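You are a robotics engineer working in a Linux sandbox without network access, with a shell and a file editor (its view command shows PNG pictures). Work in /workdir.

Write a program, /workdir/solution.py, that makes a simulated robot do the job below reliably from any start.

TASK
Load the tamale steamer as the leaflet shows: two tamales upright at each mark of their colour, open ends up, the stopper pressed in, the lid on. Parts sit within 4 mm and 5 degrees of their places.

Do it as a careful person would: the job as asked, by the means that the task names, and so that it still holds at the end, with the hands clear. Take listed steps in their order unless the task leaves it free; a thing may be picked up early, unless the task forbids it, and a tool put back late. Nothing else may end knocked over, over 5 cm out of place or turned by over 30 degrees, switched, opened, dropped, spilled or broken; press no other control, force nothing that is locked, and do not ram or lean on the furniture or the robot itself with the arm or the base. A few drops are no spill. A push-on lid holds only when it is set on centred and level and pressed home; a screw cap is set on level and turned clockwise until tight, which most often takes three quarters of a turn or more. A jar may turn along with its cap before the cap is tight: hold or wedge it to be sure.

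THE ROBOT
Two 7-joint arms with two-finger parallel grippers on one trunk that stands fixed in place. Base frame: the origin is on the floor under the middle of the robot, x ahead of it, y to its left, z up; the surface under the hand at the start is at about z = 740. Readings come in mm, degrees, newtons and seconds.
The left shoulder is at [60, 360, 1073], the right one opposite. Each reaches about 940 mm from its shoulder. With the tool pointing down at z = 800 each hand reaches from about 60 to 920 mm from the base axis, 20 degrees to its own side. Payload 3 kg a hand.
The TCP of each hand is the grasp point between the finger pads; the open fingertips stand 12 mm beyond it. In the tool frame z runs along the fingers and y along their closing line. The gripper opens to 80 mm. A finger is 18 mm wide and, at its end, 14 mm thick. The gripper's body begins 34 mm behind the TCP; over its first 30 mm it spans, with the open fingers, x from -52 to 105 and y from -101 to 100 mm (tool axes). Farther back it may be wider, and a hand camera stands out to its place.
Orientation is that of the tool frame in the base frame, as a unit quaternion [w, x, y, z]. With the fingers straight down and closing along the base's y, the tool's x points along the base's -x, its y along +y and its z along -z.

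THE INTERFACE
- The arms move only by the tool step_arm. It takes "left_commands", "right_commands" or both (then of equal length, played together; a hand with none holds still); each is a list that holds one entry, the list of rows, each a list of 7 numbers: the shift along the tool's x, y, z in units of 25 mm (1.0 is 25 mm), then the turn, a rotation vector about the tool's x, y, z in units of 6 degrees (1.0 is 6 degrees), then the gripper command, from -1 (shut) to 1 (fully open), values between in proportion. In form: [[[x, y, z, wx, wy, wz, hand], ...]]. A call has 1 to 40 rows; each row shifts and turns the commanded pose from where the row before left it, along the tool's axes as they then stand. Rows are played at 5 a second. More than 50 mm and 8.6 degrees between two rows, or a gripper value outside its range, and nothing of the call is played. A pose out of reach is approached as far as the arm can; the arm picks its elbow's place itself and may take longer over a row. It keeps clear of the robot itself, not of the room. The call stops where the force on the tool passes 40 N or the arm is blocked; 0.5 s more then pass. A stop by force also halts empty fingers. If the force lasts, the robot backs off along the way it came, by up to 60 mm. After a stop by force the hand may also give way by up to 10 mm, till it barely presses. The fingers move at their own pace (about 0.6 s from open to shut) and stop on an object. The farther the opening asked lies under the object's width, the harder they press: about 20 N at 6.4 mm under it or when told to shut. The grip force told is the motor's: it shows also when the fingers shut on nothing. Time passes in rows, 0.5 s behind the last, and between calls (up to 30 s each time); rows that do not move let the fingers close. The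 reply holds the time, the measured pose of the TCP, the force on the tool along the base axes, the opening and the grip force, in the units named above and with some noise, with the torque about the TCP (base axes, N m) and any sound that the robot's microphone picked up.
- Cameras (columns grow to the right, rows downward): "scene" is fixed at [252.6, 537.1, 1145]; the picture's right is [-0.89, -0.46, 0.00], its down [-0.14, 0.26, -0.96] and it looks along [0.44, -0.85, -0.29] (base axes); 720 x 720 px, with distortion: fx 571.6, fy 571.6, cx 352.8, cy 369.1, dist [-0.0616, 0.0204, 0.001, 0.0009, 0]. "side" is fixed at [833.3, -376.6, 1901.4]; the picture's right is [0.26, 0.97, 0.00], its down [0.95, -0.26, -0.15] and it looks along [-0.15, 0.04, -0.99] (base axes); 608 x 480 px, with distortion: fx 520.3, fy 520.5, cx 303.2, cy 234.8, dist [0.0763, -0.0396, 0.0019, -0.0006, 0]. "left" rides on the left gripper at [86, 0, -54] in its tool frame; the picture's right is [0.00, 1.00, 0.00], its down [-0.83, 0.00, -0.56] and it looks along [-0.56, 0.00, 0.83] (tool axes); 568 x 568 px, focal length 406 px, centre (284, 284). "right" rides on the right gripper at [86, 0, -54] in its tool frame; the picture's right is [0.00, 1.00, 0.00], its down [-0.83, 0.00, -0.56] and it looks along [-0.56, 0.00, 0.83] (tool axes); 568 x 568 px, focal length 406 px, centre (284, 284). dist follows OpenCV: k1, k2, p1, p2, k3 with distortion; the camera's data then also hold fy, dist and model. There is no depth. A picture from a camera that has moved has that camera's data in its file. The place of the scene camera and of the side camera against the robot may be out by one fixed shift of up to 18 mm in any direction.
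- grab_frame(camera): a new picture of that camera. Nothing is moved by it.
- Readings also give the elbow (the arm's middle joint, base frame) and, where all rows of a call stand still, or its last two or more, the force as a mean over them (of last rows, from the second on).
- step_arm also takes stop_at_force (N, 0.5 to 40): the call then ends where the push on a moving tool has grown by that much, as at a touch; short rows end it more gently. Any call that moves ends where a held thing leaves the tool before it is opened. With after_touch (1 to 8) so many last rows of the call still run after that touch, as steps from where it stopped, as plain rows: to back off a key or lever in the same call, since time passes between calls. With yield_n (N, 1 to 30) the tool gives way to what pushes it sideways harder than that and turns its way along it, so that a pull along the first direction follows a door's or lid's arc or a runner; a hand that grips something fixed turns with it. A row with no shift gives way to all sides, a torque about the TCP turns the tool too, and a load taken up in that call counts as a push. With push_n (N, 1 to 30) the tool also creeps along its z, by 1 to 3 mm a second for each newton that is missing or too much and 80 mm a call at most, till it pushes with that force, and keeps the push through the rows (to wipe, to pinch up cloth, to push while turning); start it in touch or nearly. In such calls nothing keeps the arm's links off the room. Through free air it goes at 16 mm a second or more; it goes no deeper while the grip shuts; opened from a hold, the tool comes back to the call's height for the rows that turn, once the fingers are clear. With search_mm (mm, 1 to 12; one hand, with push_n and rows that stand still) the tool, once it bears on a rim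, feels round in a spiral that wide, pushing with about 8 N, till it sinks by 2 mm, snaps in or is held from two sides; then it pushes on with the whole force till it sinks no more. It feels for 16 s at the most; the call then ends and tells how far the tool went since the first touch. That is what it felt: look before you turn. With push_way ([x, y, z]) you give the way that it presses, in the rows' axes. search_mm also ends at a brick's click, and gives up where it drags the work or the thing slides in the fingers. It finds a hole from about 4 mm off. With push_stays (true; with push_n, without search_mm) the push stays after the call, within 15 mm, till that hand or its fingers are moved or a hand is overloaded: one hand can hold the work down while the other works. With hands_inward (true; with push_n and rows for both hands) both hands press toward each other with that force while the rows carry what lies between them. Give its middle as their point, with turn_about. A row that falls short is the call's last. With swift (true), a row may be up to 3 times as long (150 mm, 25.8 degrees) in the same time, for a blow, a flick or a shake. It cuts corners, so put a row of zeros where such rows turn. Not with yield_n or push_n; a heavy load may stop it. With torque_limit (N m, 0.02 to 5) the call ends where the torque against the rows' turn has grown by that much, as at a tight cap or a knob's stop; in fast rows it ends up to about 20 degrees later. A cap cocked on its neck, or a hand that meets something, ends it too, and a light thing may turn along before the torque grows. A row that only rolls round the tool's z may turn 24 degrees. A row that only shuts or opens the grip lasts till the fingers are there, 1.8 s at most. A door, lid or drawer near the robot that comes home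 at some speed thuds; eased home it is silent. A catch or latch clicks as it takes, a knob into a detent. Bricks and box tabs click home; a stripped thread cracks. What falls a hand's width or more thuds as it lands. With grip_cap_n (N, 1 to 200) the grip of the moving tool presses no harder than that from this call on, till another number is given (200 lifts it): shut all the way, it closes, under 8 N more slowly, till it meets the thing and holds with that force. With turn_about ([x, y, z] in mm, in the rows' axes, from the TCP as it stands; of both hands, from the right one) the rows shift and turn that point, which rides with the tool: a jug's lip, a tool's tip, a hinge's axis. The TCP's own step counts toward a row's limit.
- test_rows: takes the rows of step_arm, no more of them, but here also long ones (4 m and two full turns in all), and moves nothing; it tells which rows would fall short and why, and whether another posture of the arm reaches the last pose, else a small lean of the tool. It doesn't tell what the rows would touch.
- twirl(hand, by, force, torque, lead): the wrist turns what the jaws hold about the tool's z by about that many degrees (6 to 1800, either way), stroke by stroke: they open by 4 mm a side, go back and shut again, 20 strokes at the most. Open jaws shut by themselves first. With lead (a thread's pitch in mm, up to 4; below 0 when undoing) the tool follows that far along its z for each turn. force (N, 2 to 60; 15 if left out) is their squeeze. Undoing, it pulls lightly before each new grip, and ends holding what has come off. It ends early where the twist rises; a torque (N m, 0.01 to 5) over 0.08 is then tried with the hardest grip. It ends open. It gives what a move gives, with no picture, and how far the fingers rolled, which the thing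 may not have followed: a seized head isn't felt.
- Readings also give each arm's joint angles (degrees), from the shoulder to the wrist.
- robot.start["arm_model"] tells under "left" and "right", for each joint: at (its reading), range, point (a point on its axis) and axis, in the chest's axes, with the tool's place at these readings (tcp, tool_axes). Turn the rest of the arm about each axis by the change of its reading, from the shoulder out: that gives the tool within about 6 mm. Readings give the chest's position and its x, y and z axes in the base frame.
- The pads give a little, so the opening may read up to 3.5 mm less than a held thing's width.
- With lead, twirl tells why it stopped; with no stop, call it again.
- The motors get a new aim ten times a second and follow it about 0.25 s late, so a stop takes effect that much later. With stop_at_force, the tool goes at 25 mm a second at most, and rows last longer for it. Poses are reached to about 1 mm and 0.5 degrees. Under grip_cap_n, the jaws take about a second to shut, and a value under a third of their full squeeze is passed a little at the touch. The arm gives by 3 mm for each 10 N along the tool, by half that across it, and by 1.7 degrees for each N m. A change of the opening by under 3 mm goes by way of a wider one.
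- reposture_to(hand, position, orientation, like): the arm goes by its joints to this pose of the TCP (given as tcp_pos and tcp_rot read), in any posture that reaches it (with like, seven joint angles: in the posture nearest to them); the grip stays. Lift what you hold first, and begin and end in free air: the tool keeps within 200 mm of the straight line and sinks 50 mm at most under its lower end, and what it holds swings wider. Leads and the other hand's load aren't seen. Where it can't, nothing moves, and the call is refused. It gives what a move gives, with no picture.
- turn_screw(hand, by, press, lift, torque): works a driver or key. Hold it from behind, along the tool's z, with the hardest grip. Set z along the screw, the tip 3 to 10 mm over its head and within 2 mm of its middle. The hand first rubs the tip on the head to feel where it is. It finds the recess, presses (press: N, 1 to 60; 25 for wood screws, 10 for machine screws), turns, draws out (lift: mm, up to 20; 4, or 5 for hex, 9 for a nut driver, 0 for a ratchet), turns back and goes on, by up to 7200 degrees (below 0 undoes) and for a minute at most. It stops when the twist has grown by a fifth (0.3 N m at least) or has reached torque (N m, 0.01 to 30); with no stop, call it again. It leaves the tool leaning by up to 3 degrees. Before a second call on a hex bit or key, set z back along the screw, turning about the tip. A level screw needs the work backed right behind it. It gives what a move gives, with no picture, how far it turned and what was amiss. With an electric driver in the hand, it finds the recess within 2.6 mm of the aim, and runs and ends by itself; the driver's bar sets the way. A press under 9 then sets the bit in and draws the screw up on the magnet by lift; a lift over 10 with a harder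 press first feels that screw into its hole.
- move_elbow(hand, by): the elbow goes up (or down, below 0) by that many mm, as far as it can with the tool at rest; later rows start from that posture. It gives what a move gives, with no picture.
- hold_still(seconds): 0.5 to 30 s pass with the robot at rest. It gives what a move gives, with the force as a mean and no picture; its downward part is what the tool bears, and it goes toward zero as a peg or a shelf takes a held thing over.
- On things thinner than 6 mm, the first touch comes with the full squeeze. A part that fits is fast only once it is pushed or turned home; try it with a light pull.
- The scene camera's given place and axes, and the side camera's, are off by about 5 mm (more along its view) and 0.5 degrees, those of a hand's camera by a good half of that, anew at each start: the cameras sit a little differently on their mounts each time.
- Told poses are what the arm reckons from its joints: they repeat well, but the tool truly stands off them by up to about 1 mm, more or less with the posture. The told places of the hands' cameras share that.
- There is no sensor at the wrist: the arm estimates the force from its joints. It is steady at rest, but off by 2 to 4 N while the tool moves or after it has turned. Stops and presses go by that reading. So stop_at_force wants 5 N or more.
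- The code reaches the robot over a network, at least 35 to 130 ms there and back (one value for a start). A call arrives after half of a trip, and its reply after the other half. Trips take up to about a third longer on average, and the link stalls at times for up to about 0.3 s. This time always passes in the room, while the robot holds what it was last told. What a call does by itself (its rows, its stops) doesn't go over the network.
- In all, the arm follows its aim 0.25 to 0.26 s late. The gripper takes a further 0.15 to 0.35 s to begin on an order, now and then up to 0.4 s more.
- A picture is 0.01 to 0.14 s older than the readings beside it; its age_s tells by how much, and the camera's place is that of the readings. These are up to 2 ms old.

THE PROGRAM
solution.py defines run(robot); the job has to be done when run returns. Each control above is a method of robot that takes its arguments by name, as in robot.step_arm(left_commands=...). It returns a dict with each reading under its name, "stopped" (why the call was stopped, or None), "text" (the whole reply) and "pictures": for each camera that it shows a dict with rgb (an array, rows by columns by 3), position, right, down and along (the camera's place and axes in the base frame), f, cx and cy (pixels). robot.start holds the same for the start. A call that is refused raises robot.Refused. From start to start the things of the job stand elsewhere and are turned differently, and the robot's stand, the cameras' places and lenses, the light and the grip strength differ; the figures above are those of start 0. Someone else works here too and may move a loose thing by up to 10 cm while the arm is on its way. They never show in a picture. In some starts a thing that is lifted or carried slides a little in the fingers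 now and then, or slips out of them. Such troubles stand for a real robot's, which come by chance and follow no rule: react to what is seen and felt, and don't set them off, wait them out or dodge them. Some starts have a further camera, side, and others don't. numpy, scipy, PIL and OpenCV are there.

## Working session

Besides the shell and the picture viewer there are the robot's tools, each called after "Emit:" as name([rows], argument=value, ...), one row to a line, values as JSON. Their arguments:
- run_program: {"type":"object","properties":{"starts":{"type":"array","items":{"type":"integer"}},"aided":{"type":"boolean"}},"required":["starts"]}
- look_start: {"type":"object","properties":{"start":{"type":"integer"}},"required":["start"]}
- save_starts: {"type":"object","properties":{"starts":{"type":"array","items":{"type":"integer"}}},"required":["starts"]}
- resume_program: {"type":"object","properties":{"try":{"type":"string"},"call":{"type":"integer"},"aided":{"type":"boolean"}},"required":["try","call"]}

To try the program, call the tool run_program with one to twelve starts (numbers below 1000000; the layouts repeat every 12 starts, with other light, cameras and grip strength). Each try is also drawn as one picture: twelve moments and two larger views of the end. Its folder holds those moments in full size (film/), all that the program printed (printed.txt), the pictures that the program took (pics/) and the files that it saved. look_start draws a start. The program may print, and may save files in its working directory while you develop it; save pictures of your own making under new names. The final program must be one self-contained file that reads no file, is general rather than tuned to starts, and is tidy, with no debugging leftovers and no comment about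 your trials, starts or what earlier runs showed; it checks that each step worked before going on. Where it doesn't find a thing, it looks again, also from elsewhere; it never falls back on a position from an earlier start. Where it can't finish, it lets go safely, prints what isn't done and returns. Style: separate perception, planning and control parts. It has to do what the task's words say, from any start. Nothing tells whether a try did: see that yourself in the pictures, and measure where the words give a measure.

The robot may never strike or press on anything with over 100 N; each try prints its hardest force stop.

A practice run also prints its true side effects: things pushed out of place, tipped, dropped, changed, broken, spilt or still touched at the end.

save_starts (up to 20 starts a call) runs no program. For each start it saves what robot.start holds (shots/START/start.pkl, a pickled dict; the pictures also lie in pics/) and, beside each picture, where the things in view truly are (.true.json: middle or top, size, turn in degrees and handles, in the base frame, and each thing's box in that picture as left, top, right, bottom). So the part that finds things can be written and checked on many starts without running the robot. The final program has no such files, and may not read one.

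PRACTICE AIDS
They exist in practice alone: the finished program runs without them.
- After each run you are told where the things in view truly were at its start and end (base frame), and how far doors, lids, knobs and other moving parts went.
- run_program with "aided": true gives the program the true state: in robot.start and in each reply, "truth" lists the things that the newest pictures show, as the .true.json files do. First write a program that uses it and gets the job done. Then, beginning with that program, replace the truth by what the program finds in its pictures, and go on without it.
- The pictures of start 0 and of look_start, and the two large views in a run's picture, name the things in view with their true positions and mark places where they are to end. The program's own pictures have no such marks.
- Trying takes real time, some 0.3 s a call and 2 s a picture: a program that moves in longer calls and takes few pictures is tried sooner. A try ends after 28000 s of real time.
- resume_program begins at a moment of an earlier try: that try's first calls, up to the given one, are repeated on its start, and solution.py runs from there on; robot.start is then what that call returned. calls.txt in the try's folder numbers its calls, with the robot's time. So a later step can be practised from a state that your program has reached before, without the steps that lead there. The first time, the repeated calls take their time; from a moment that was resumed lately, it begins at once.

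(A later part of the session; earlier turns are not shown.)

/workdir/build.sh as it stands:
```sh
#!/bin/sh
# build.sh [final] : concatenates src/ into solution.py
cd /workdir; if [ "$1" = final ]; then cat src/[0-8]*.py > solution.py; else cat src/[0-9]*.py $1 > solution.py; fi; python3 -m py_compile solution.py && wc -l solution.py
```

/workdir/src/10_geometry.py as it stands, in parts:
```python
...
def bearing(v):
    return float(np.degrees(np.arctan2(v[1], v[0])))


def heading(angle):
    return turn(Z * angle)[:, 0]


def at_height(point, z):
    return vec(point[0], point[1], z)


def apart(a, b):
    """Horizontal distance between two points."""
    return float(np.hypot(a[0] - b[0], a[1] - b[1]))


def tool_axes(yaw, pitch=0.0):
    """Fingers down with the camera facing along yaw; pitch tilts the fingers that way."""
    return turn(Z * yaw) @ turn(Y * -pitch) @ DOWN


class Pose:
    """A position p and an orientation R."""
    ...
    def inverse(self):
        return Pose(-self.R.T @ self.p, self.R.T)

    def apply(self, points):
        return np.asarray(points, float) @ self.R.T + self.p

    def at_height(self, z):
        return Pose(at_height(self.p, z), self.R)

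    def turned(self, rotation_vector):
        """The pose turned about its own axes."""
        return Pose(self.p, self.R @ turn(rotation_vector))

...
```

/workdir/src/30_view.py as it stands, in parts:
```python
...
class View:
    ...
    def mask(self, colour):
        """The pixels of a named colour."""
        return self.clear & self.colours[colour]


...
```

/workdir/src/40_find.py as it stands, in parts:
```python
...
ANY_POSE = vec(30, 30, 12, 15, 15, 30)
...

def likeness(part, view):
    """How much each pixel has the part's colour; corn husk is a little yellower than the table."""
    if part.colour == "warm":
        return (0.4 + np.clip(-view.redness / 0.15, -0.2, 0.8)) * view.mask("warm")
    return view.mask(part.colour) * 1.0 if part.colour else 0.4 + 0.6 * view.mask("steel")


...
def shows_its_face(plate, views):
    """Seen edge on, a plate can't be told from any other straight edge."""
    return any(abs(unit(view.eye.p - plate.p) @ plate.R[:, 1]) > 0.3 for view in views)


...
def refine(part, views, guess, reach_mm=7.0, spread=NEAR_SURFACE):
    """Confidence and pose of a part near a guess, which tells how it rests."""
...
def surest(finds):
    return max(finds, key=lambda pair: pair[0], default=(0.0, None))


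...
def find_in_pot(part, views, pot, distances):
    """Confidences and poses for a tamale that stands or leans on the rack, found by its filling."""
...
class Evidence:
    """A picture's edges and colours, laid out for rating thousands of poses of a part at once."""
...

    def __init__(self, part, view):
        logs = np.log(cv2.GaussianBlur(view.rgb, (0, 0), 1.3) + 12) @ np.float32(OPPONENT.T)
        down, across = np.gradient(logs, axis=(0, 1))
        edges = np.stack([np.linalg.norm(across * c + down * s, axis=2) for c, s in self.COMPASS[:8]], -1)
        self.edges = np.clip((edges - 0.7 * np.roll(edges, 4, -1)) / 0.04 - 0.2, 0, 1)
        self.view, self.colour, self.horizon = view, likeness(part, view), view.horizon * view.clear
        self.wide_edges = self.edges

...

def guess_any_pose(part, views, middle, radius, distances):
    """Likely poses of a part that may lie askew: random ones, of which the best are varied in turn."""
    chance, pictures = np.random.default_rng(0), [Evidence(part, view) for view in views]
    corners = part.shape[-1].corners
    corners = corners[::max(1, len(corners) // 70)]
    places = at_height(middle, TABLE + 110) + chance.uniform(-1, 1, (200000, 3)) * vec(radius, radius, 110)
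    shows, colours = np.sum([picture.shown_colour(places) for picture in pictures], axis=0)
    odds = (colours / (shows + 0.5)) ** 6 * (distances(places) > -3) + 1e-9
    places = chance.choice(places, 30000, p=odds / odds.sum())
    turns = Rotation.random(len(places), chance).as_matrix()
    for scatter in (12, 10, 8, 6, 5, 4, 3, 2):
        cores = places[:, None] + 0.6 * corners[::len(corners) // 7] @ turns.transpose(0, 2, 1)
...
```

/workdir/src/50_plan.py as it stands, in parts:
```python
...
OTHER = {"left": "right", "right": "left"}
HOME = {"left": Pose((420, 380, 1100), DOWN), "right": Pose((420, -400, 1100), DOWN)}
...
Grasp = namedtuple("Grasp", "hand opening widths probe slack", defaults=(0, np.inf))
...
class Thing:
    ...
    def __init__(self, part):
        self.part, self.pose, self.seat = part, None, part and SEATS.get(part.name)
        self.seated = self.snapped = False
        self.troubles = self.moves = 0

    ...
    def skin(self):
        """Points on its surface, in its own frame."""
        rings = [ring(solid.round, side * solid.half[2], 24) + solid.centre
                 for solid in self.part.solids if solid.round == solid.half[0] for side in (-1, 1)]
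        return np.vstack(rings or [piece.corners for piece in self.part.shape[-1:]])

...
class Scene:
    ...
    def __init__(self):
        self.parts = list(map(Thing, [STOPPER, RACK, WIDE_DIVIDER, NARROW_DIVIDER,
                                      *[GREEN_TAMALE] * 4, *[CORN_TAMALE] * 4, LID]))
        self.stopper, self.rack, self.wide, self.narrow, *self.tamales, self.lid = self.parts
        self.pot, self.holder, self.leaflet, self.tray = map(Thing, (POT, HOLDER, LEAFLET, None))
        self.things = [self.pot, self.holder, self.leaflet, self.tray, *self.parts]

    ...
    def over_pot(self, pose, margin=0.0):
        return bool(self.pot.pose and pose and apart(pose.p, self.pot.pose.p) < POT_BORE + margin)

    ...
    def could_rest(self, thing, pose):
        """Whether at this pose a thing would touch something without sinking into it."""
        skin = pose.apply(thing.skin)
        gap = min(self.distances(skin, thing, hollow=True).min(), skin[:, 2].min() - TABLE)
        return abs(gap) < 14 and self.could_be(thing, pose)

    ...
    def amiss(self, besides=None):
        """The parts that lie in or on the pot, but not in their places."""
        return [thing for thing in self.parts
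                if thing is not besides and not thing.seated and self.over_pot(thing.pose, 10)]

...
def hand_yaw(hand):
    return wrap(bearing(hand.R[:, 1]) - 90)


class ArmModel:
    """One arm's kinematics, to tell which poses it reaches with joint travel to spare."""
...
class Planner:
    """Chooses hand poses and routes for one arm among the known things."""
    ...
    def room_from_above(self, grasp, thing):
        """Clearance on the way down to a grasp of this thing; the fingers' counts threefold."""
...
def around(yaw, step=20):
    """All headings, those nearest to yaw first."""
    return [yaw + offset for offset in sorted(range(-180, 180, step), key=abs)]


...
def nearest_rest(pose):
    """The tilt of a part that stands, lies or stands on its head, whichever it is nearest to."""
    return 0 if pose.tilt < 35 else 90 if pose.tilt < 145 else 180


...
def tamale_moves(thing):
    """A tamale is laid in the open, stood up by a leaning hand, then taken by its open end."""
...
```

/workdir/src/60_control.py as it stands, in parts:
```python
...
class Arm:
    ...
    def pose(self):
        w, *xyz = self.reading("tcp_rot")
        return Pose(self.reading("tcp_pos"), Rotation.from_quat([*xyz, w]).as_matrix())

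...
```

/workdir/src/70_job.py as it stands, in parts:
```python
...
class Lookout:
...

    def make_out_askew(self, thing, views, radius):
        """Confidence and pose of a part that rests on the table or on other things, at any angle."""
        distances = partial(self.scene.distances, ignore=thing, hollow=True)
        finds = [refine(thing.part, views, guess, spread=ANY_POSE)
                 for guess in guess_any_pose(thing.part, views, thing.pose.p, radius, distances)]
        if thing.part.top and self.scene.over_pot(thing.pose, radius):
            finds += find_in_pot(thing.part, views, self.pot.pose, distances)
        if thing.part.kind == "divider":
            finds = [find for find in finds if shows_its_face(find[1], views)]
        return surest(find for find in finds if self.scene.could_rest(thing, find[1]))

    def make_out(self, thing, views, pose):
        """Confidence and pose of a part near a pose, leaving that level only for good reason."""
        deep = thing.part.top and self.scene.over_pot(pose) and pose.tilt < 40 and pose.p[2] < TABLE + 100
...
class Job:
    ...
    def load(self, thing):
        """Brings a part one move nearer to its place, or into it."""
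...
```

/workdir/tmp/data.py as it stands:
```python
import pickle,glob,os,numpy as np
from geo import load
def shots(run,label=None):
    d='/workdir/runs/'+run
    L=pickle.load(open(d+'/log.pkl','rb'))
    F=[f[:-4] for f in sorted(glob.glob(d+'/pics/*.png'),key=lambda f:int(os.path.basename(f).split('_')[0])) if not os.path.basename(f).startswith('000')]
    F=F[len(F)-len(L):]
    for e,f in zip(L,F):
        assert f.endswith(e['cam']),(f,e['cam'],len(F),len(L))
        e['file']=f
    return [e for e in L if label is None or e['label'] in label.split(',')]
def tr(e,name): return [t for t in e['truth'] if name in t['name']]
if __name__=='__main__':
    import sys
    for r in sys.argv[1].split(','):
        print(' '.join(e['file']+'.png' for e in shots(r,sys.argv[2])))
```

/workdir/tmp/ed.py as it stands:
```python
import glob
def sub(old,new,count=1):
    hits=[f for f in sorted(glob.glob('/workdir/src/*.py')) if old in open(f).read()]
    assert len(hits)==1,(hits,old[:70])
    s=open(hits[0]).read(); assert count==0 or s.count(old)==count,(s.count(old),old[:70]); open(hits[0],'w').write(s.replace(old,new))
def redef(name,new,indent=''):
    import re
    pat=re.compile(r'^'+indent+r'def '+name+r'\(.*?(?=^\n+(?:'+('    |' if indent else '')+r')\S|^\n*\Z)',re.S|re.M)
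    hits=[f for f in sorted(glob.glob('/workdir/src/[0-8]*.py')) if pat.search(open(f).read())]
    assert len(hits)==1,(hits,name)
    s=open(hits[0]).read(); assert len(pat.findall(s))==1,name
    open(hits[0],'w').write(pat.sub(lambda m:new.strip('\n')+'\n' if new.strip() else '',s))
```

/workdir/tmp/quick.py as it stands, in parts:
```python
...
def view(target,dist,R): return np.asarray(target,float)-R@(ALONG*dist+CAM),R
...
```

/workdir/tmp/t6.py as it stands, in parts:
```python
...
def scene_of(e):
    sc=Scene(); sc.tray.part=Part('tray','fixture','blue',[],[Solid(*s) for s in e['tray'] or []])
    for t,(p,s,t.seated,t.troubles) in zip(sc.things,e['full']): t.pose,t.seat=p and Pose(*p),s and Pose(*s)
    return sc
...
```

```bash
cd /workdir; cat src/10_geometry.py src/20_parts.py src/60_control.py; cat src/90_dev.py
```

```text
"""Loads a tamale steamer with a two-armed robot, guided by its hand cameras.

Parts of this file: geometry, the parts' dimensions, perception, planning, control, the job.
Lengths are in mm and angles in degrees; poses are in the robot's base frame.
"""
from collections import namedtuple
from contextlib import suppress
from copy import copy
from functools import partial
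from itertools import chain, combinations, islice, product

import cv2
import numpy as np
from scipy import ndimage
from scipy.spatial.transform import Rotation

# ======================================================================================
# Geometry
# ======================================================================================

X, Y, Z = np.eye(3)
DOWN = np.diag([-1.0, 1.0, -1.0])


def vec(*values):
    return np.array(values, float)


def norm(v):
    return float(np.linalg.norm(v))


def unit(v):
    return v / max(norm(v), 1e-9)


def turn(rotation_vector):
    return Rotation.from_rotvec(np.radians(rotation_vector)).as_matrix()


def turn_vector(matrix):
    return np.degrees(Rotation.from_matrix(matrix).as_rotvec())


def wrap(angle, period=360.0):
    return (angle + period / 2) % period - period / 2


def bearing(v):
    return float(np.degrees(np.arctan2(v[1], v[0])))


def heading(angle):
    return turn(Z * angle)[:, 0]


def at_height(point, z):
    return vec(point[0], point[1], z)


def apart(a, b):
    """Horizontal distance between two points."""
    return float(np.hypot(a[0] - b[0], a[1] - b[1]))


def tool_axes(yaw, pitch=0.0):
    """Fingers down with the camera facing along yaw; pitch tilts the fingers that way."""
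    return turn(Z * yaw) @ turn(Y * -pitch) @ DOWN


class Pose:
    """A position p and an orientation R."""

    def __init__(self, p, R=np.eye(3)):
        self.p, self.R = np.array(p, float), np.array(R, float)

    def __mul__(self, other):
        return Pose(self.apply(other.p), self.R @ other.R)

    def __add__(self, shift):
        return Pose(self.p + shift, self.R)

    def __sub__(self, shift):
        return Pose(self.p - shift, self.R)

    def inverse(self):
        return Pose(-self.R.T @ self.p, self.R.T)

    def apply(self, points):
        return np.asarray(points, float) @ self.R.T + self.p

    def at_height(self, z):
        return Pose(at_height(self.p, z), self.R)

    def turned(self, rotation_vector):
        """The pose turned about its own axes."""
        return Pose(self.p, self.R @ turn(rotation_vector))

    @property
    def yaw(self):
        return bearing(self.R[:, 0])

    @property
    def tilt(self):
        return float(np.degrees(np.arccos(np.clip(self.R[2, 2], -1, 1))))


def upright(position, yaw=0.0):
    return Pose(position, turn(Z * yaw))


def alike(a, b, distance, angle):
    """Whether two poses lie within this distance and angle of each other."""
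    return norm(a.p - b.p) < distance and norm(turn_vector(a.R.T @ b.R)) < angle


def past_corner(a, b):
    """Signed distance from a corner, given how far a point is beyond each of its two sides."""
    return np.hypot(np.maximum(a, 0), np.maximum(b, 0)) + np.minimum(np.maximum(a, b), 0)


def ring(radius, z=0.0, count=72):
    angles = np.linspace(0, 2 * np.pi, count, endpoint=False)
    return np.stack([radius * np.cos(angles), radius * np.sin(angles), np.full(count, z)], 1)


def box(xs, ys, zs):
    return np.array(list(product(xs, ys, zs)), float)


# ======================================================================================
# Dimensions of the hands and of the steamer's parts
# ======================================================================================

# A Piece is a convex body whose silhouette shows as an edge. contrast: how its inside differs
# from its surroundings; hides: it covers the pieces after it; faces: it lies on the outside (1)
# or the inside (-1) of a wall round the part's z axis; side: it shows only from above (1) or
# from below (-1) the part; colour: the colour within the edge.
Piece = namedtuple("Piece", "corners contrast hides faces side colour",
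                   defaults=(None, False, 0, 0, None))
# A Solid is a box that the hands must keep clear of; round is the radius of its upright edges.
Solid = namedtuple("Solid", "centre half round bore", defaults=(0.0, 0.0))
# A Part's shape is a list of Pieces; top is what shows of it in the pot, if that differs.
Part = namedtuple("Part", "name kind colour shape solids top", defaults=(None,))
DARKER, BRIGHTER, REDDER, BLUER = -X, X, Y, Z

TABLE = 740.0
CAMERA = vec(86, 0, -54)
PAD = np.array([[7.0, -0.4, 9.8], [7.7, 9.7, 9.4], [8.9, 9.2, -5.5], [-9.0, 8.1, -6.5],
                [-9.2, 0.0, -6.1], [-8.5, 0.0, 10.4]])
FINGER_HULLS = [box((-10, 9), (-0.7, 15), (-7, 10.5)),
                np.vstack([box((-10, 10), (7, 15), (-5,)), box((-12, 12), (13, 30), (-36,))])]
FINGER = np.vstack([box((-8, 0, 8), (0, 4.5, 9, 13.5), (12, -5)), box((-9, 9), (13.5, 18), (-12,)),
                    box((-10, 10), (18, 22.5), (-19,))])
PALM = np.vstack([box((-20, 20), np.linspace(-102, 102, 13), (-37,)),
                  box((-30, 30), np.linspace(-104, 104, 13), (-65, -100)),
                  box((-52,), (-18, 0, 18), (-42, -80)),
                  box((75, 102), (-20, 0, 20), (-46,)), box((114,), (-20, 0, 20), (-64,))])


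def on_both_fingers(corners, gap):
    return [(corners + Y * gap / 2) * vec(1, side, 1) for side in (-1, 1)]


def lathe(*profile):
    return np.vstack([ring(radius, z) for radius, z in profile])


def cylinder(radius, bottom, top, x=0.0, bore=0.0):
    half = vec(radius, radius, (top - bottom) / 2)
    return Solid(vec(x, 0, bottom + half[2]), half, radius, bore)


def make_tamale(name, colour, roundness, mouth, filling):
    """Origin in the middle, x across the broad side, z toward the open end."""
    def oval(width, depth, z):
        circle = ring(1.0, count=36)
        return np.sign(circle) * abs(circle) ** roundness * vec(width, depth, 0) + Z * z

    husk = np.vstack([oval(17.7, 13.1, -52), oval(20.0, 15.5, -49), oval(20.3, 15.8, -35),
                      oval(20.3, 15.8, 15), oval(20.1, 15.5, 35), oval(18.7, 14.3, 50)])
    shape = [Piece(oval(20.1, 15.5, -9.2), faces=1), Piece(oval(20.1, 15.5, -2.5), faces=1),
             Piece(husk, colour=colour)]
    top = [Piece(oval(*mouth), filling), Piece(husk)]
    return Part(name, "tamale", colour, shape, [Solid(Z * 0, vec(20.5, 15.5, 52), 10)], top)


def make_divider(name, colour, half_length):
    """Origin in the middle, x along the plate, z toward its top edge."""
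    plate = np.vstack([box(np.linspace(-half_length, half_length, 13), (-1, 1), (-34, 40)),
                       box((3 - half_length, half_length - 3), (-1, 1), (-40,))])
    shape = [Piece(box((-11, 11), (0,), (-41, -11)), hides=True), Piece(plate)]
    return Part(name, "divider", colour, shape, [Solid(np.zeros(3), vec(half_length, 1, 40))])


# The pot's origin is under the middle of its floor; its filler lies along -x.
POT_HEIGHT, POT_BORE, RACK_TOP, MARK_HEIGHT = 160.0, 97.2, 36.0, 145.0
FILLER_TOP = vec(-126, 0, 50)
DIAGONALS = (45, 135, 225, 315)
MARK = np.array([heading(angle) * 96.8 + Z * z for angle in (-11.9, 11.9) for z in (136.2, 153.4)])
POT_RIM = [Piece(ring(POT_BORE, POT_HEIGHT), DARKER), Piece(ring(103.9, POT_HEIGHT))]
POT_MARKS = [Piece(MARK @ turn(Z * angle).T, -BLUER, faces=-1) for angle in DIAGONALS]
POT_FILLER = [Piece(ring(10.3) + FILLER_TOP, DARKER), Piece(ring(13.7) + FILLER_TOP, BLUER)]
POT_FLOOR = [Piece(ring(97.4, 4), BRIGHTER)]

POT = Part("pot", "pot", "steel", POT_RIM + POT_MARKS,
           [cylinder(104, 0, POT_HEIGHT, bore=POT_BORE), cylinder(14, 0, 66, FILLER_TOP[0]),
            *(Solid(vec(0, y, 140), vec(32, 15, 6)) for y in (-116, 116))])
STOPPER = Part("stopper", "stopper", "red",
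               [Piece(lathe((13.3, -1.7), (13.3, 13.7)), REDDER, True),
                Piece(lathe((8.9, -14), (9.85, -11), (9.85, 0)), REDDER)],
               [cylinder(13.3, -14, 14)])
# The origins of the rack and the lid are under their middles.
RACK = Part("rack", "disc", "steel",
            [Piece(lathe((7.9, 32), (7.9, 56.4), (6.4, 57.9)), DARKER, True, side=1),
             Piece(ring(77.5), DARKER, side=-1), Piece(ring(80.5), BRIGHTER, True, side=-1),
             Piece(lathe((86.7, 30.5), (86.7, 32)))],
            [cylinder(87, 0, 32), cylinder(8, 32, 58)])
LID = Part("lid", "disc", "steel",
           [Piece(lathe((13.6, 28.6), (16.1, 40.3), (14.1, 52)), DARKER, True, side=1),
            Piece(ring(91.8), DARKER, side=-1), Piece(ring(94.8), BRIGHTER, True, side=-1),
            Piece(ring(104.0, 8), side=-1), Piece(ring(93.6, 12), faces=1, side=1),
            Piece(ring(103.9, 12), side=1)],
           [cylinder(104, 0, 14), cylinder(70, 14, 29), cylinder(16, 29, 52)])
WIDE_DIVIDER = make_divider("wide divider", None, 96.0)
NARROW_DIVIDER = make_divider("narrow divider", "blue", 92.5)
GREEN_TAMALE = make_tamale("banana leaf tamale", "green", 0.65, (16.6, 13.1, 47.5), REDDER)
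CORN_TAMALE = make_tamale("corn husk tamale", "warm", 0.8, (18.8, 14.6, 51), BRIGHTER)
TAMALE_BAND = -5.8

# The dividers wait side by side in a holder; the tamales lie on a tray in front of the leaflet.
HOLDER_LEVEL, HOLDER_SPACING, TRAY_FLOOR, TRAY_RIM = 48.0, 48.0, 4.0, 12.0
HOLDER_SLOT = box((-82, 82), (-6, 6), (-46, -24))
HOLDER = Part("holder", "fixture", None, [], [Solid(Z * 11, vec(80, 36, 11))])
LEAFLET = Part("leaflet", "fixture", None, [], [Solid(vec(20, -270, 150), vec(20, 270, 150))])

# Where the leaflet puts the parts, in the pot's frame.
SEATS = {STOPPER.name: Pose(FILLER_TOP + Z * 1.8), RACK.name: Pose(Z * 4),
         WIDE_DIVIDER.name: upright(Z * (RACK_TOP + 40), 90),
         NARROW_DIVIDER.name: upright(Z * (RACK_TOP + 40), 0), LID.name: Pose(Z * 151)}
TAMALE_SEAT = vec(58.2, 22.2, RACK_TOP + 52)


# ======================================================================================
# Control
# ======================================================================================

STILL = np.zeros(6)


class Trouble(Exception):
    """A step didn't go as planned."""


class FellShort(Trouble):
    """The arm couldn't follow to the pose that was asked."""


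class Arm:
    """Moves one hand, keeps track of what it holds and takes its pictures."""

    def __init__(self, robot, side, readings, scene):
        self.robot, self.side, self.readings = robot, side, readings
        self.planner = Planner(ArmModel(robot.start, side), scene, HOME[OTHER[side]].p)
        self.opening, self.thing, self.grip, self.grip_gap = 80.0, None, None, 0.0
        picture = robot.start["pictures"][side]
        on_hand = self.pose.inverse() * camera_pose(picture)
        self.camera = Camera(on_hand, table_tint([picture]), np.zeros(6))
        view = View(picture, self.camera, self.pose.p, self.gap)
        fit([view], [], view.hand, np.zeros(6), 30, calibrate=True)
        self.camera = self.camera._replace(mount=view.mount)

    def reading(self, name):
        return self.readings[f"{self.side}_{name}"]

    @property
    def pose(self):
        w, *xyz = self.reading("tcp_rot")
        return Pose(self.reading("tcp_pos"), Rotation.from_quat([*xyz, w]).as_matrix())

    @property
    def gap(self):
        return self.reading("finger_gap")

    def note(self, reply):
        """Takes in a reply; tells whether the call ended at a touch."""
        before = self.pose
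        self.readings.update(reply)
        stopped = reply["stopped"] or ""
        if self.thing:
            self.thing.pose = self.pose * self.grip
            if "left the tool" in stopped or self.gap < 0.4 * self.grip_gap:
                back = before.p - self.pose.p
                self.thing.pose += unit(back) * min(norm(back) / 2, 60)
                self.thing = self.grip = None
                raise Trouble(f"it slipped out of the {self.side} hand")
        if stopped and "as was asked" not in stopped:
            raise Trouble(f"the {self.side} arm was stopped: {stopped}")
        return bool(stopped)

    def play(self, steps, **options):
        """Plays steps (shift and turn in the tool's axes); tells whether a touch ended them."""
        rows = [[*map(float, step / vec(25, 25, 25, 6, 6, 6)), self.opening / 40 - 1] for step in steps]
        return any(self.note(self.robot.step_arm(**{f"{self.side}_commands": [rows[i:i + 40]]}, **options))
                   for i in range(0, len(rows), 40))

    def steps_through(self, way, stride):
        here, steps = self.pose, []
        for goal in way:
            change = here.inverse() * goal
            swing = turn_vector(change.R)
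            count = int(np.ceil(max(norm(change.p) / stride, norm(swing) / 8) - 1e-6))
            steps += [np.concatenate([turn(-swing * i / count) @ change.p, swing]) / count
                      for i in range(count)]
            here = goal
        return steps

    def move(self, *way, stride=40.0, rest=0):
        """Goes through these poses, at most stride mm a row, then rests for some rows."""
        self.play(self.steps_through(way, stride) + [STILL] * rest)
        if not alike(self.pose, way[-1], 8, 4) and alike(self.pose, way[-1], 20, 4):
            self.play(self.steps_through(way[-1:], stride) + [STILL] * rest)
        if not alike(self.pose, way[-1], 8, 4):
            raise FellShort(f"the {self.side} hand fell short of its aim")

    def settle(self, goal):
        """Trims away what is left of the distance to a pose."""
        for _ in range(4):
            if alike(self.pose, goal, 0.6, 0.35):
                break
            miss = self.pose.inverse() * goal
            self.play([0.6 * np.concatenate([miss.p, turn_vector(miss.R)]), STILL])

    def travel(self, goal, rest=0):
        """Goes to a pose by a clear route, untwisting the arm if that stops it on the way."""
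        def follow_route():
            gap = max(self.gap, self.opening)
            self.move(*self.planner.route(self.pose, goal, gap, self.thing, self.grip), rest=rest)

        try:
            follow_route()
        except FellShort:
            if not self.twisted():
                raise
            self.untwist()
            follow_route()

    def feel(self, goal, force, stride=5.0):
        """Goes toward a pose until something resists; returns by how much that held it back."""
        touched = self.play(self.steps_through([goal], stride) + [STILL], stop_at_force=force)
        return norm(goal.p - self.pose.p) if touched or not alike(self.pose, goal, 8, 4) else 0.0

    def rise(self, by, stride=40.0):
        self.move(self.pose + Z * by, stride=stride)

    def withdraw(self, back, up):
        behind = self.pose * Pose(Z * -back)
        self.move(behind, behind + Z * up, stride=25)

    def set_jaws(self, opening):
        self.opening = min(opening, 80.0)
        self.play([STILL])

    def close_on(self, thing, widths):
        """Grips a thing and checks by the finger gap that it is between the pads."""
        self.set_jaws(0)
        if not widths[0] <= self.gap <= widths[1]:
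            raise Trouble(f"the fingers closed to {self.gap:.0f} mm, not on the {thing.part.name}")
        grip = self.pose.inverse() * thing.pose
        self.thing, self.grip, self.grip_gap = thing, grip, self.gap

    def release(self, clearance):
        self.thing = self.grip = None
        self.set_jaws(self.gap + clearance)

    def look(self, goal=None):
        """A picture from the given pose, or from where the hand rests."""
        if goal:
            self.opening = self.opening if self.thing else 80.0
            self.travel(goal, rest=2)
        picture = self.robot.grab_frame(camera=self.side)["pictures"][self.side]
        return View(picture, self.camera, self.pose.p, self.gap)

    def park(self):
        """Takes the empty hand out of the way."""
        if self.thing is None and norm(self.pose.p - HOME[self.side].p) > 20:
            self.travel(HOME[self.side])
        if self.twisted():
            self.untwist()

    def twisted(self):
        """Whether the elbow has swung aside or the wrist has flipped over."""
        angles = self.reading("joint angles")
        return abs(angles[2]) > 45 or abs(angles[4]) > 110

    def untwist(self):
        """Brings the elbow up and the wrist back, in free air high over the table."""
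        clear = self.pose.at_height(max(self.pose.p[2], 1080))
        with suppress(FellShort):
            self.move(clear)
        solution = self.planner.model.solve(clear) or self.planner.model.solve(HOME[self.side])
        x, y, z, w = map(float, Rotation.from_matrix(clear.R).as_quat())
        self.note(self.robot.reposture_to(hand=self.side, position=clear.p.tolist(),
                                          orientation=[w, x, y, z], like=solution[0].tolist()))




# ---- DEV ----
import pickle as _pk, traceback as _tb, sys as _sys
np.set_printoptions(precision=1, suppress=True)
LOG = []; _S = {'n': 0, 'truth': [], 'drop': None}; STATE = None; DROP = None; LIMIT = 2600
_NAMES = {'stopper': 'stopper', 'rack': 'steaming rack', 'lid': 'steamer lid', 'wide divider': 'wide', 'narrow divider': 'narrow', 'banana leaf tamale': 'banana', 'corn husk tamale': 'corn husk'}
def _say(*a): print('  [%d %.0f]' % (_S['n'], _S.get('t', 0)), *a)
def _vs(thing):
    part, pose = thing.part, thing.pose
    c = pose.apply(Z * {'rack': 29, 'lid': 26}.get(part.name, 0))
    T = [t for t in _S['truth'] or [] if _NAMES[part.name] in t['name']]
    s = '%s %s yaw %.0f tilt %.1f' % (part.name[:6], c, pose.yaw, pose.tilt)
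    if T:
        t = min(T, key=lambda t: norm(t['centre'] - c)); s += ' %s %s (%s %s)' % ('ERR' if norm(c - t['centre']) > 3.2 else 'err', c - t['centre'], t['yaw'], t['tilt'])
    return s
class _Robot:
    def __init__(s, r): s.r = r; s.start = r.start; s.Refused = r.Refused
    def __getattr__(s, k):
        def f(**kw):
            if _S.get('t', 0) > LIMIT: raise SystemError('time limit')
            h = 'left' if 'left_commands' in kw or kw.get('hand') == 'left' else 'right'
            arm = _S['job'].arms[h] if 'job' in _S else None; fake = False
            if k == 'step_arm' and _S['drop'] and _S['drop'][0] == h and arm.thing:
                rows = kw[h + '_commands'][0]; p = arm.pose; n = 0
                for r in rows:
                    p = p * Pose(vec(*r[:3]) * 25, turn(vec(*r[3:6]) * 6)); _S['drop'][2] += norm(r[:3]) * 25
                    if _S['drop'][1](p.p, _S['drop'][2]): break
                    n += 1
                if n < len(rows):
                    rows = rows + [[0] * 6 + [-1]] * 4; fake = True; _S['drop'] = None
                    kw = {h + '_commands': [(rows[:n] + [r[:6] + [(arm.gap + 16) / 40 - 1] for r in rows[n:n + 4]] + [[0] * 6 + [(arm.gap + 16) / 40 - 1]] * 2)[:40]]}
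            r = getattr(s.r, k)(**kw); _S['n'] += 1; _S['t'] = r.get('t', _S.get('t', 0))
            if fake: r = dict(r, stopped='left the tool'); _say('FAKE DROP', r[h + '_tcp_pos'])
            if k == 'grab_frame': _S['truth'] = r.get('truth')
            else:
                ex = [l[:110] for l in r['text'].split('\n') if not l.startswith(('left_', 'right_', 'chest', 't:', 'truth', 'head')) and 'joints allow' not in l and 'as was asked' not in l and 'so far' not in l]
                if ex or kw.get('stop_at_force', 0) > 12: _say('!!', k, h, r[h + '_tcp_pos'], r[h + '_ft_force'], np.round(r[h + '_joint angles']) if ex and 'snap' not in ex[0] else '', ex)
            return r
        return f
def _wrap(cls, name, after=None, before=None):
    old = getattr(cls, name)
    def new(self, *a, **k):
        before and before(self, *a, **k); r = old(self, *a, **k); after and after(self, r, *a, **k); return r
    setattr(cls, name, new)
def _looked(arm, v, *a, **k):
    st = [f.name for f in _tb.extract_stack() if f.name not in ('new', '_looked', '<lambda>', '<listcomp>', 'look')]; j = _S['job']
    LOG.append(dict(label=st[-1], step=_S.get('step'), n=_S['n'], cams={a.side: (a.camera.on_hand.p, a.camera.on_hand.R, a.camera.tint, a.camera.mount) for a in (j.left, j.right)}, cam=arm.side, truth=_S['truth'], camera=(arm.camera.on_hand.p, arm.camera.on_hand.R, arm.camera.tint, arm.camera.mount),
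        things=[(t.part.name, t.pose.p, t.pose.R, t.seated) for t in j.scene.things if t.pose], full=[(t.pose and (t.pose.p, t.pose.R), t.seat and (t.seat.p, t.seat.R), t.seated, t.troubles) for t in j.scene.things],
        tray=j.scene.tray.part and [tuple(s) for s in j.scene.tray.part.solids], read={k: x for k, x in arm.readings.items() if k.startswith(('left_', 'right_'))}))
_wrap(Arm, 'look', _looked)
def _located(j, r, t, *a):
    s = j.make_out(t, r, t.pose)[0]
    if 'ERR' in _vs(t) or s < .74 or t.troubles: _say('locate', _vs(t), 'score %.2f' % s)
_wrap(Lookout, 'locate', _located)
_wrap(Lookout, 'search', before=lambda j, t: _say('search', t.part.name))
_wrap(Job, 'take_out_neighbour', before=lambda j, t: _say('neighbour', _vs(t)))
_wrap(Job, 'drag', before=lambda j, t: _say('drag', _vs(t)))
_wrap(Lookout, 'measure_grip', lambda j, r, arm, views, *a, **k: ('ERR' in _vs(arm.thing) or arm.thing.troubles) and _say('grip', _vs(arm.thing), arm.grip.p, 'sup %.2f' % fit(views, arm.thing.part.shape, arm.thing.pose, np.zeros(6), 0).support))
_wrap(Lookout, 'calibrate', lambda j, r: _say('pot', j.pot.pose.p, round(j.pot.pose.yaw, 1), j.arms['right'].camera.mount, j.marks.values(), [t.part.name for t in j.scene.things if t.part and not t.pose]))
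_wrap(Lookout, 'confirm_pot', lambda j, r, v, s, *a: norm(r.p - j.pot.pose.p) > 2 and _say('confirm', r.p - j.pot.pose.p, 'sup %.2f' % fit([v], s, r, np.zeros(6), 0).support))
_bf = best_fit
def best_fit(f): _S['fit'] = _bf(f); return _S['fit']
def _judged(j, f, t, v):
    f = _S['fit']
    d = j.scene.seat_of(t).inverse() * f.pose
    if t is _S['thing'] or not t.seated: _say('judge', t.part.name[:6], t.seated, d.p, turn_vector(d.R), 'sup %.2f' % f.support, 'pot', j.pot.pose.p, round(j.pot.pose.yaw, 1), _vs(t).split('tilt')[1] if t.pose else '')
_wrap(Lookout, 'judge', _judged)
_wrap(Lookout, 'make_out_askew', lambda j, r, t, v, rad: _say('askew', rad, '%.2f' % r[0], r[1] and (r[1].p, round(r[1].tilt))))
def _closed(arm, r, t, w):
    n = DROP and DROP(arm, t); _S['drop'] = n and [arm.side, n, 0]
_wrap(Arm, 'close_on', _closed)
_wrap(Arm, 'feel', lambda a, r, g, f, stride=5: stride > 3 and r > 2 and _say('felt', a.pose.p, 'left %.1f yaw %.0f pitch %.0f open %.0f' % (r, hand_yaw(g), 180 - g.tilt, a.gap)))
def _begin(j, t):
    if t is not _S.get('thing'): _say('STEP', t.part.name, j.scene.parts.index(t), t.troubles or '')
    _S['step'] = t.part.name; _S['thing'] = t
_wrap(Job, 'load', before=_begin)
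_init = Job.__init__
def _init2(j, robot):
    if STATE:
        _S['n'] = STATE['n']; robot.start = dict(robot.start); robot.start.setdefault('arm_model', STATE['arm_model'])
        if 'left_tcp_pos' not in robot.start: robot.start.update(robot.hold_still(seconds=.5))
        robot.start['pictures'] = {c: robot.grab_frame(camera=c)['pictures'][c] for c in ('left', 'right')}
    _init(j, robot); _S['job'] = j
    if STATE:
        for a in (j.left, j.right):
            c = STATE['cams'][a.side]; a.camera = Camera(Pose(c[0], c[1]), c[2], c[3]); a.opening = a.gap
        j.scene.tray.part = Part('tray', 'fixture', 'blue', [], [Solid(*s) for s in STATE['tray'] or []])
        for t, (p, s, t.seated, t.troubles) in zip(j.scene.things, STATE['full']): t.pose, t.seat = p and Pose(*p), s and Pose(*s)
        j.lookout.marks = {GREEN_TAMALE.name: [135, 315], CORN_TAMALE.name: [45, 225]}
        j.survey = lambda: True
Job.__init__ = _init2
_run = run
def run(robot):
    try: _run(_Robot(robot))
    except Exception: _tb.print_exc(file=_sys.stdout)
    _pk.dump(LOG, open('log.pkl', 'wb')); print('\n' * 2500)
```

```bash
cd /workdir/tmp; cat > e1.py <<'EOF'
from ed import *
redef('likeness','''
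def plain_likeness(part, view):
    """How much each pixel has the part's colour."""
    return view.mask(part.colour) * 1.0 if part.colour else 0.4 + 0.6 * view.mask("steel")


def likeness(part, view):
    """The same against the table, beside which corn husk is only a little yellower."""
    yellower = 0.4 + np.clip(-view.redness / 0.15, -0.2, 0.8) if part.colour == "warm" else 1.0
    return yellower * plain_likeness(part, view)
''')
sub("    def __init__(self, part, view):\n        logs","    def __init__(self, view, colour):\n        logs")
sub("view, likeness(part, view), view.horizon * view.clear","view, colour, view.horizon * view.clear")
sub("def guess_any_pose(part, views, middle, radius, distances):","def guess_any_pose(part, views, middle, radius, distances, colour=likeness):")
sub("    chance, pictures = np.random.default_rng(0), [Evidence(part, view) for view in views]\n","    chance = np.random.default_rng(0)\n    pictures = [Evidence(view, colour(part, view)) for view in views]\n")
redef('make_out_askew','''
    def make_out_askew(self, thing, views, radius):
        """Confidence and pose of a part that rests on the table or on other things, at any angle."""
        part, distances = thing.part, partial(self.scene.distances, ignore=thing, hollow=True)
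        finds, guesses = [], guess_any_pose(part, views, thing.pose.p, radius, distances)
        if part.top and self.scene.over_pot(thing.pose, radius):
            finds += find_in_pot(part, views, self.pot.pose, distances)
            guesses += guess_any_pose(part, views, self.pot.pose.p, 80, distances, plain_likeness)
        finds += [refine(part, views, guess, spread=ANY_POSE) for guess in guesses]
        if part.kind == "divider":
            finds = [find for find in finds if shows_its_face(find[1], views)]
        return surest(find for find in finds if self.scene.could_rest(thing, find[1]))
''','    ')
EOF
python3 e1.py; cd ..; ./build.sh; cat tmp/lib.py | head -40; grep -n -B12 -A6 "no hand can grip" runs/035_start68/printed.txt | cut -c1-170 | head -40
```

```text
2151 solution.py
import glob,json,pickle,os,sys
for _f in sorted(glob.glob('/workdir/src/[0-8]*.py')): exec(compile(open(_f).read(),_f,'exec'))
np.set_printoptions(precision=2,suppress=True,linewidth=170)
from data import shots,tr
from geo import load,grid
def q2R(q): return Rotation.from_quat([*q[1:],q[0]]).as_matrix()
MOUNT={}; TINT={}
if os.path.exists('/workdir/tmp/mounts.pkl'): MOUNT=pickle.load(open('/workdir/tmp/mounts.pkl','rb'))
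CONST=Pose([86,0,-54],turn(turn_vector(np.array([[0,-.826,-.5636],[1,0,0],[0,-.5636,.826]]))))
def V(e,hide=True):
    run=e['file'].split('/')[-3]; h=e['cam']; r=e['read']
    if 'camera' in e:
        c=e['camera']; v=View(load(e['file']),Camera(Pose(c[0],c[1]),c[2],c[3]),r[h+'_tcp_pos'],r[h+'_finger_gap']); v.e=e
        v.things=[(n,Pose(p,R),s) for n,p,R,s in e['things']]; v.th={n:p for n,p,s in v.things}; return v
    if (run,h) not in TINT: TINT[run,h]=table_tint([load(s['file']) for s in shots(run) if s['cam']==h][:2])
    v=View(load(e['file']),Camera(CONST,TINT[run,h],MOUNT.get((run,h),np.zeros(6))),r[h+'_tcp_pos'],r[h+'_finger_gap']); v.e=e; return v
def views(run,label,hide=True): return [V(e,hide) for e in shots(run,label)]
def draw(v,items=(),sc=1,crop=None,size=450):
    im=v.rgb[...,::-1].astype(np.uint8).copy(); o=np.zeros(2)
    edge=v.clear^ndimage.binary_erosion(v.clear); im[edge]=(255,255,0)
    if crop:
        px=np.vstack([v.project(p.apply(q.corners)) for s,p in items for q in s]).clip(0,567); c=(px.max(0)+px.min(0))/2; w=(px.max(0)-px.min(0)).max()+24; o=c-w/2; sc=size/w
    else: size=int(568*sc)
    im=cv2.warpAffine(im,np.array([[sc,0,-o[0]*sc],[0,sc,-o[1]*sc]]),(size,size),flags=cv2.INTER_CUBIC)
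    for s,p in items:
        P,n,off,st,_=match_outline(v,s,p,2.5)
        for u,g in zip((v.project(P)-o)*sc,(abs(off)<1.3)&(st>.02)): cv2.circle(im,(int(u[0]*8),int(u[1]*8)),6,(0,255,0) if g else (255,0,255),-1,cv2.LINE_AA,3)
    return im
def ortho(v,pose,x0,y0,w,h,s,step=10):
    A,B=np.meshgrid(x0+np.arange(int(w*s))/s,y0+np.arange(int(h*s))/s)
    uv=v.project(pose.apply(np.stack([A,B,0*A],-1))).astype(np.float32)
    return grid(cv2.remap(v.rgb,uv,None,cv2.INTER_CUBIC).clip(0,255).astype(np.uint8)[...,::-1].copy(),s,x0,y0,step)
def mont(ims,cols,out='m.png'):
    H=max(i.shape[0] for i in ims); W=max(i.shape[1] for i in ims)
    ims=[cv2.copyMakeBorder(i,0,H-i.shape[0],0,W-i.shape[1],0) for i in ims]
    while len(ims)%cols: ims.append(ims[0]*0)
    cv2.imwrite('/workdir/tmp/'+out,np.vstack([np.hstack(ims[i:i+cols]) for i in range(0,len(ims),cols)]))
RUNS=['007_start0','008_start14','008_start21']
from scipy.optimize import least_squares
def sdist(v,corners,px):
9-  [85 161] judge rack True [-0.4 -0.   7. ] [-0.6  0.3 -0. ] sup 0.77 pot [ 765.2 -239.5  740.9] 0.0  0.7 ERR [-1.1 -0.2  7.9] (30.0 0)
10-  [85 161] STEP wide divider 2 
11-  [121 227] judge wide d True [-1.2 -0.3  0.5] [ 0.   0.  -0.2] sup 0.91 pot [ 765.3 -239.4  741.1] 0.0  0.0 err [-0.4  0.4  1.6] (-90.0 0)
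12-  [121 227] STEP narrow divider 3 
13-  [153 291] judge narrow True [-0.8 -0.7  1.5] [ 0.  0. -0.] sup 0.94 pot [ 765.  -239.5  741.1] 0.0  0.0 err [-1.7 -0.2  2.5] (-180.0 0)
14-  [153 291] STEP banana leaf tamale 7 
15-  [194 375] FAKE DROP [706.2, -215.1, 1024.1]
16-Loading the banana leaf tamale: it slipped out of the right hand.
17-  [198 385] judge banana False [-3.4  8.1  0. ] [0.  0.  4.9] sup 0.44 pot [ 764.9 -239.6  741.2] 0.0  0.1 ERR [-55.1  12.3 117.2] (40.0 22)
18-  [206 405] askew 200 0.64 (array([ 716.9, -192.6,  829.4]), 21)
19-  [210 427] locate banana [ 719.1 -192.7  833. ] yaw 42 tilt 21.6 ERR [1.1 2.3 3. ] (40.0 22) score 0.84
20-  [210 427] neighbour banana [ 719.1 -192.7  833. ] yaw 42 tilt 21.6 ERR [1.1 2.3 3. ] (40.0 22)
21:Loading the banana leaf tamale: it lies in the pot where no hand can grip it.
22-  [213 434] judge banana False [-5.2  4.7  0. ] [0.  0.  0.3] sup 0.35 pot [ 765.1 -239.4  741.2] -0.0  21.6 ERR [1.1 2.3 3. ] (40.0 22)
23-  [217 444] locate banana [ 716.7 -195.7  832.8] yaw 37 tilt 23.3 err [-1.3 -0.7  2.8] (40.0 22) score 0.83
24-  [217 444] neighbour banana [ 716.7 -195.7  832.8] yaw 37 tilt 23.3 err [-1.3 -0.7  2.8] (40.0 22)
25:Loading the banana leaf tamale: it lies in the pot where no hand can grip it.
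26-  [220 453] judge banana False [1.  7.2 0. ] [ 0.   0.  -5.7] sup 0.37 pot [ 765.  -239.6  740.9] 0.1  23.3 err [-1.3 -0.7  2.8] (40.0 22)
27-  [224 462] locate banana [ 717.6 -194.7  832.6] yaw 38 tilt 22.3 err [-0.4  0.3  2.6] (40.0 22) score 0.81
28-  [224 462] neighbour banana [ 717.6 -194.7  832.6] yaw 38 tilt 22.3 err [-0.4  0.3  2.6] (40.0 22)
29:Loading the banana leaf tamale: it lies in the pot where no hand can grip it.
30-  [227 469] judge banana False [0.9 7.  0. ] [ 0.   0.  -5.4] sup 0.36 pot [ 765.1 -239.3  741.1] 0.0  22.3 err [-0.4  0.3  2.6] (40.0 22)
31-  [231 479] locate banana [ 717.6 -194.3  833.1] yaw 39 tilt 22.3 err [-0.4  0.7  3.1] (40.0 22) score 0.83
32-  [231 479] neighbour banana [ 717.6 -194.3  833.1] yaw 39 tilt 22.3 err [-0.4  0.7  3.1] (40.0 22)
33:Loading the banana leaf tamale: it lies in the pot where no hand can grip it.
34-  [234 486] judge banana False [-2.8  7.7  0. ] [0.  0.  2.6] sup 0.34 pot [ 765.1 -239.4  741.1] -0.0  22.3 err [-0.4  0.7  3.1] (40.0 22)
35-  [238 495] locate banana [ 717.5 -194.5  832.6] yaw 37 tilt 22.2 err [-0.5  0.5  2.6] (40.0 22) score 0.84
36-  [238 495] neighbour banana [ 717.5 -194.5  832.6] yaw 37 tilt 22.2 err [-0.5  0.5  2.6] (40.0 22)
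37:Loading the banana leaf tamale: it lies in the pot where no hand can grip it.
38-  [241 503] judge banana False [-3.1  7.2  0. ] [0.  0.  0.7] sup 0.32 pot [ 765.  -239.8  740.8] 0.0  22.2 err [-0.5  0.5  2.6] (40.0 22)
39-  [245 512] locate banana [ 717.2 -194.3  833.3] yaw 39 tilt 22.2 ERR [-0.8  0.7  3.3] (40.0 22) score 0.81
40-  [245 512] neighbour banana [ 717.2 -194.3  833.3] yaw 39 tilt 22.2 ERR [-0.8  0.7  3.3] (40.0 22)
41:Loading the banana leaf tamale: it lies in the pot where no hand can grip it.
42-  [248 520] judge banana False [-6.9  3.4  0. ] [ 0.   0.  -0.8] sup 0.34 pot [ 765.  -239.5  740.8] 0.0  22.2 ERR [-0.8  0.7  3.3] (40.0 22)
43-  [252 529] locate banana [ 716.8 -195.   833.2] yaw 36 tilt 22.5 ERR [-1.2 -0.   3.2] (40.0 22) score 0.80
44-  [252 529] neighbour banana [ 716.8 -195.   833.2] yaw 36 tilt 22.5 ERR [-1.2 -0.   3.2] (40.0 22)
45:Loading the banana leaf tamale: it lies in the pot where no hand can grip it.
46-  [255 536] judge banana False [-0.7  0.8  0. ] [ 0.   0.  -3.7] sup 0.35 pot [ 765.  -239.4  740.9] 0.0  22.5 ERR [-1.2 -0.   3.2] (40.0 22)
47-  [259 546] locate banana [ 717.5 -194.3  833.1] yaw 39 tilt 22.1 err [-0.5  0.7  3.1] (40.0 22) score 0.85
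48-  [259 546] neighbour banana [ 717.5 -194.3  833.1] yaw 39 tilt 22.1 err [-0.5  0.7  3.1] (40.0 22)
```

```bash
cd /workdir/tmp; cat > t18.py <<'EOF'
from t6 import *
st=pickle.load(open('../shots/0/start.pkl','rb'))
def vert(thing,widths):
    standing = thing.pose.turned(X * nearest_rest(thing.pose))
    end = standing.apply(thing.skin[thing.skin[:,2]>30])
    for yaw, ahead, aside in product(around(0, 10), (0, 6, -6, 11,-11), (0, 2, -2)):
        width = np.ptp(end @ heading(yaw + 90))
        hand = Pose(at_height(end.mean(0), standing.apply(Z*51)[2]), tool_axes(yaw)) * Pose((ahead, aside, 0))
        yield Grasp(hand, width + 7, widths, slack=4 - abs(aside))
for run,n in (('035_start68',210),('035_start68',224),('035_start69',909)):
    e=[e for e in shots(run) if e['n']<=n+3][-1]; sc=scene_of(e)
    P={k:Planner(ArmModel(st,k),sc,HOME[OTHER[k]].p) for k in OTHER}
    t=sc.amiss()[0]; top=t.pose.apply(Z*51)
    print(t.pose.p,t.pose.tilt,'yaw',t.pose.yaw,'lean',bearing(t.pose.R[:,2]),'top',top-sc.pot.pose.p,apart(top,sc.pot.pose.p))
    for name,G in [(i,m.grasps) for i,m in enumerate(tamale_moves(t))]+[('vert',list(vert(t,0)))]:
        r=[P['right'].room_from_above(g,t) for g in G]; i=int(np.argmax(r)); g=G[i]
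        print('  ',name,len(G),'%.1f'%r[i],round(hand_yaw(g.hand)),(g.hand.inverse()*t.pose*Pose(Z*51)).p,round(g.opening))
EOF
python3 t18.py
```

```text
[ 719.08 -192.73  833.02] 21.62658564952747 yaw 41.67292665329521 lean 120.90317176713707 top [-55.45  62.95 139.25] 83.89340329985829
   0 2 -inf 42 [ 0.  0. -1.] 52
   1 324 -inf 43 [-0.  0. -0.] 39
   2 45 -2.4 -59 [ 50.78  -0.   -29.14] 54
   3 45 -2.4 -59 [ 50.78  -0.   -29.14] 47
   4 52 2.2 121 [-18.65   0.   -13.28] 47
   vert 540 11.3 -50 [14.09  0.5  -0.  ] 47
[ 717.58 -194.73  832.57] 22.259141248710517 yaw 38.40102631938544 lean 115.93658472288547 top [-55.89  62.24 138.89] 83.6505074350371
   0 2 -inf 39 [ 0. -0. -1.] 52
   1 324 -inf 40 [0. 0. 0.] 39
   2 45 -2.5 -64 [ 63.07   0.   -35.9 ] 54
   3 45 0.4 -64 [ 39.26   0.   -21.17] 47
   4 52 0.7 -64 [ 33.97   0.   -13.89] 47
   vert 540 10.5 -50 [14.12  0.78 -0.  ] 47
[ 742.91 -299.05  828.54] 3.1945284701301985e-06 yaw -138.28137195591694 lean 0.0 top [-23.07 -60.49 139.  ] 64.7420160162608
   0 2 -inf -138 [ 0.  0. -1.] 52
   1 324 8.5 -138 [-6.  0. -0.] 39
   vert 540 10.3 70 [-6.  0. -0.] 42
```

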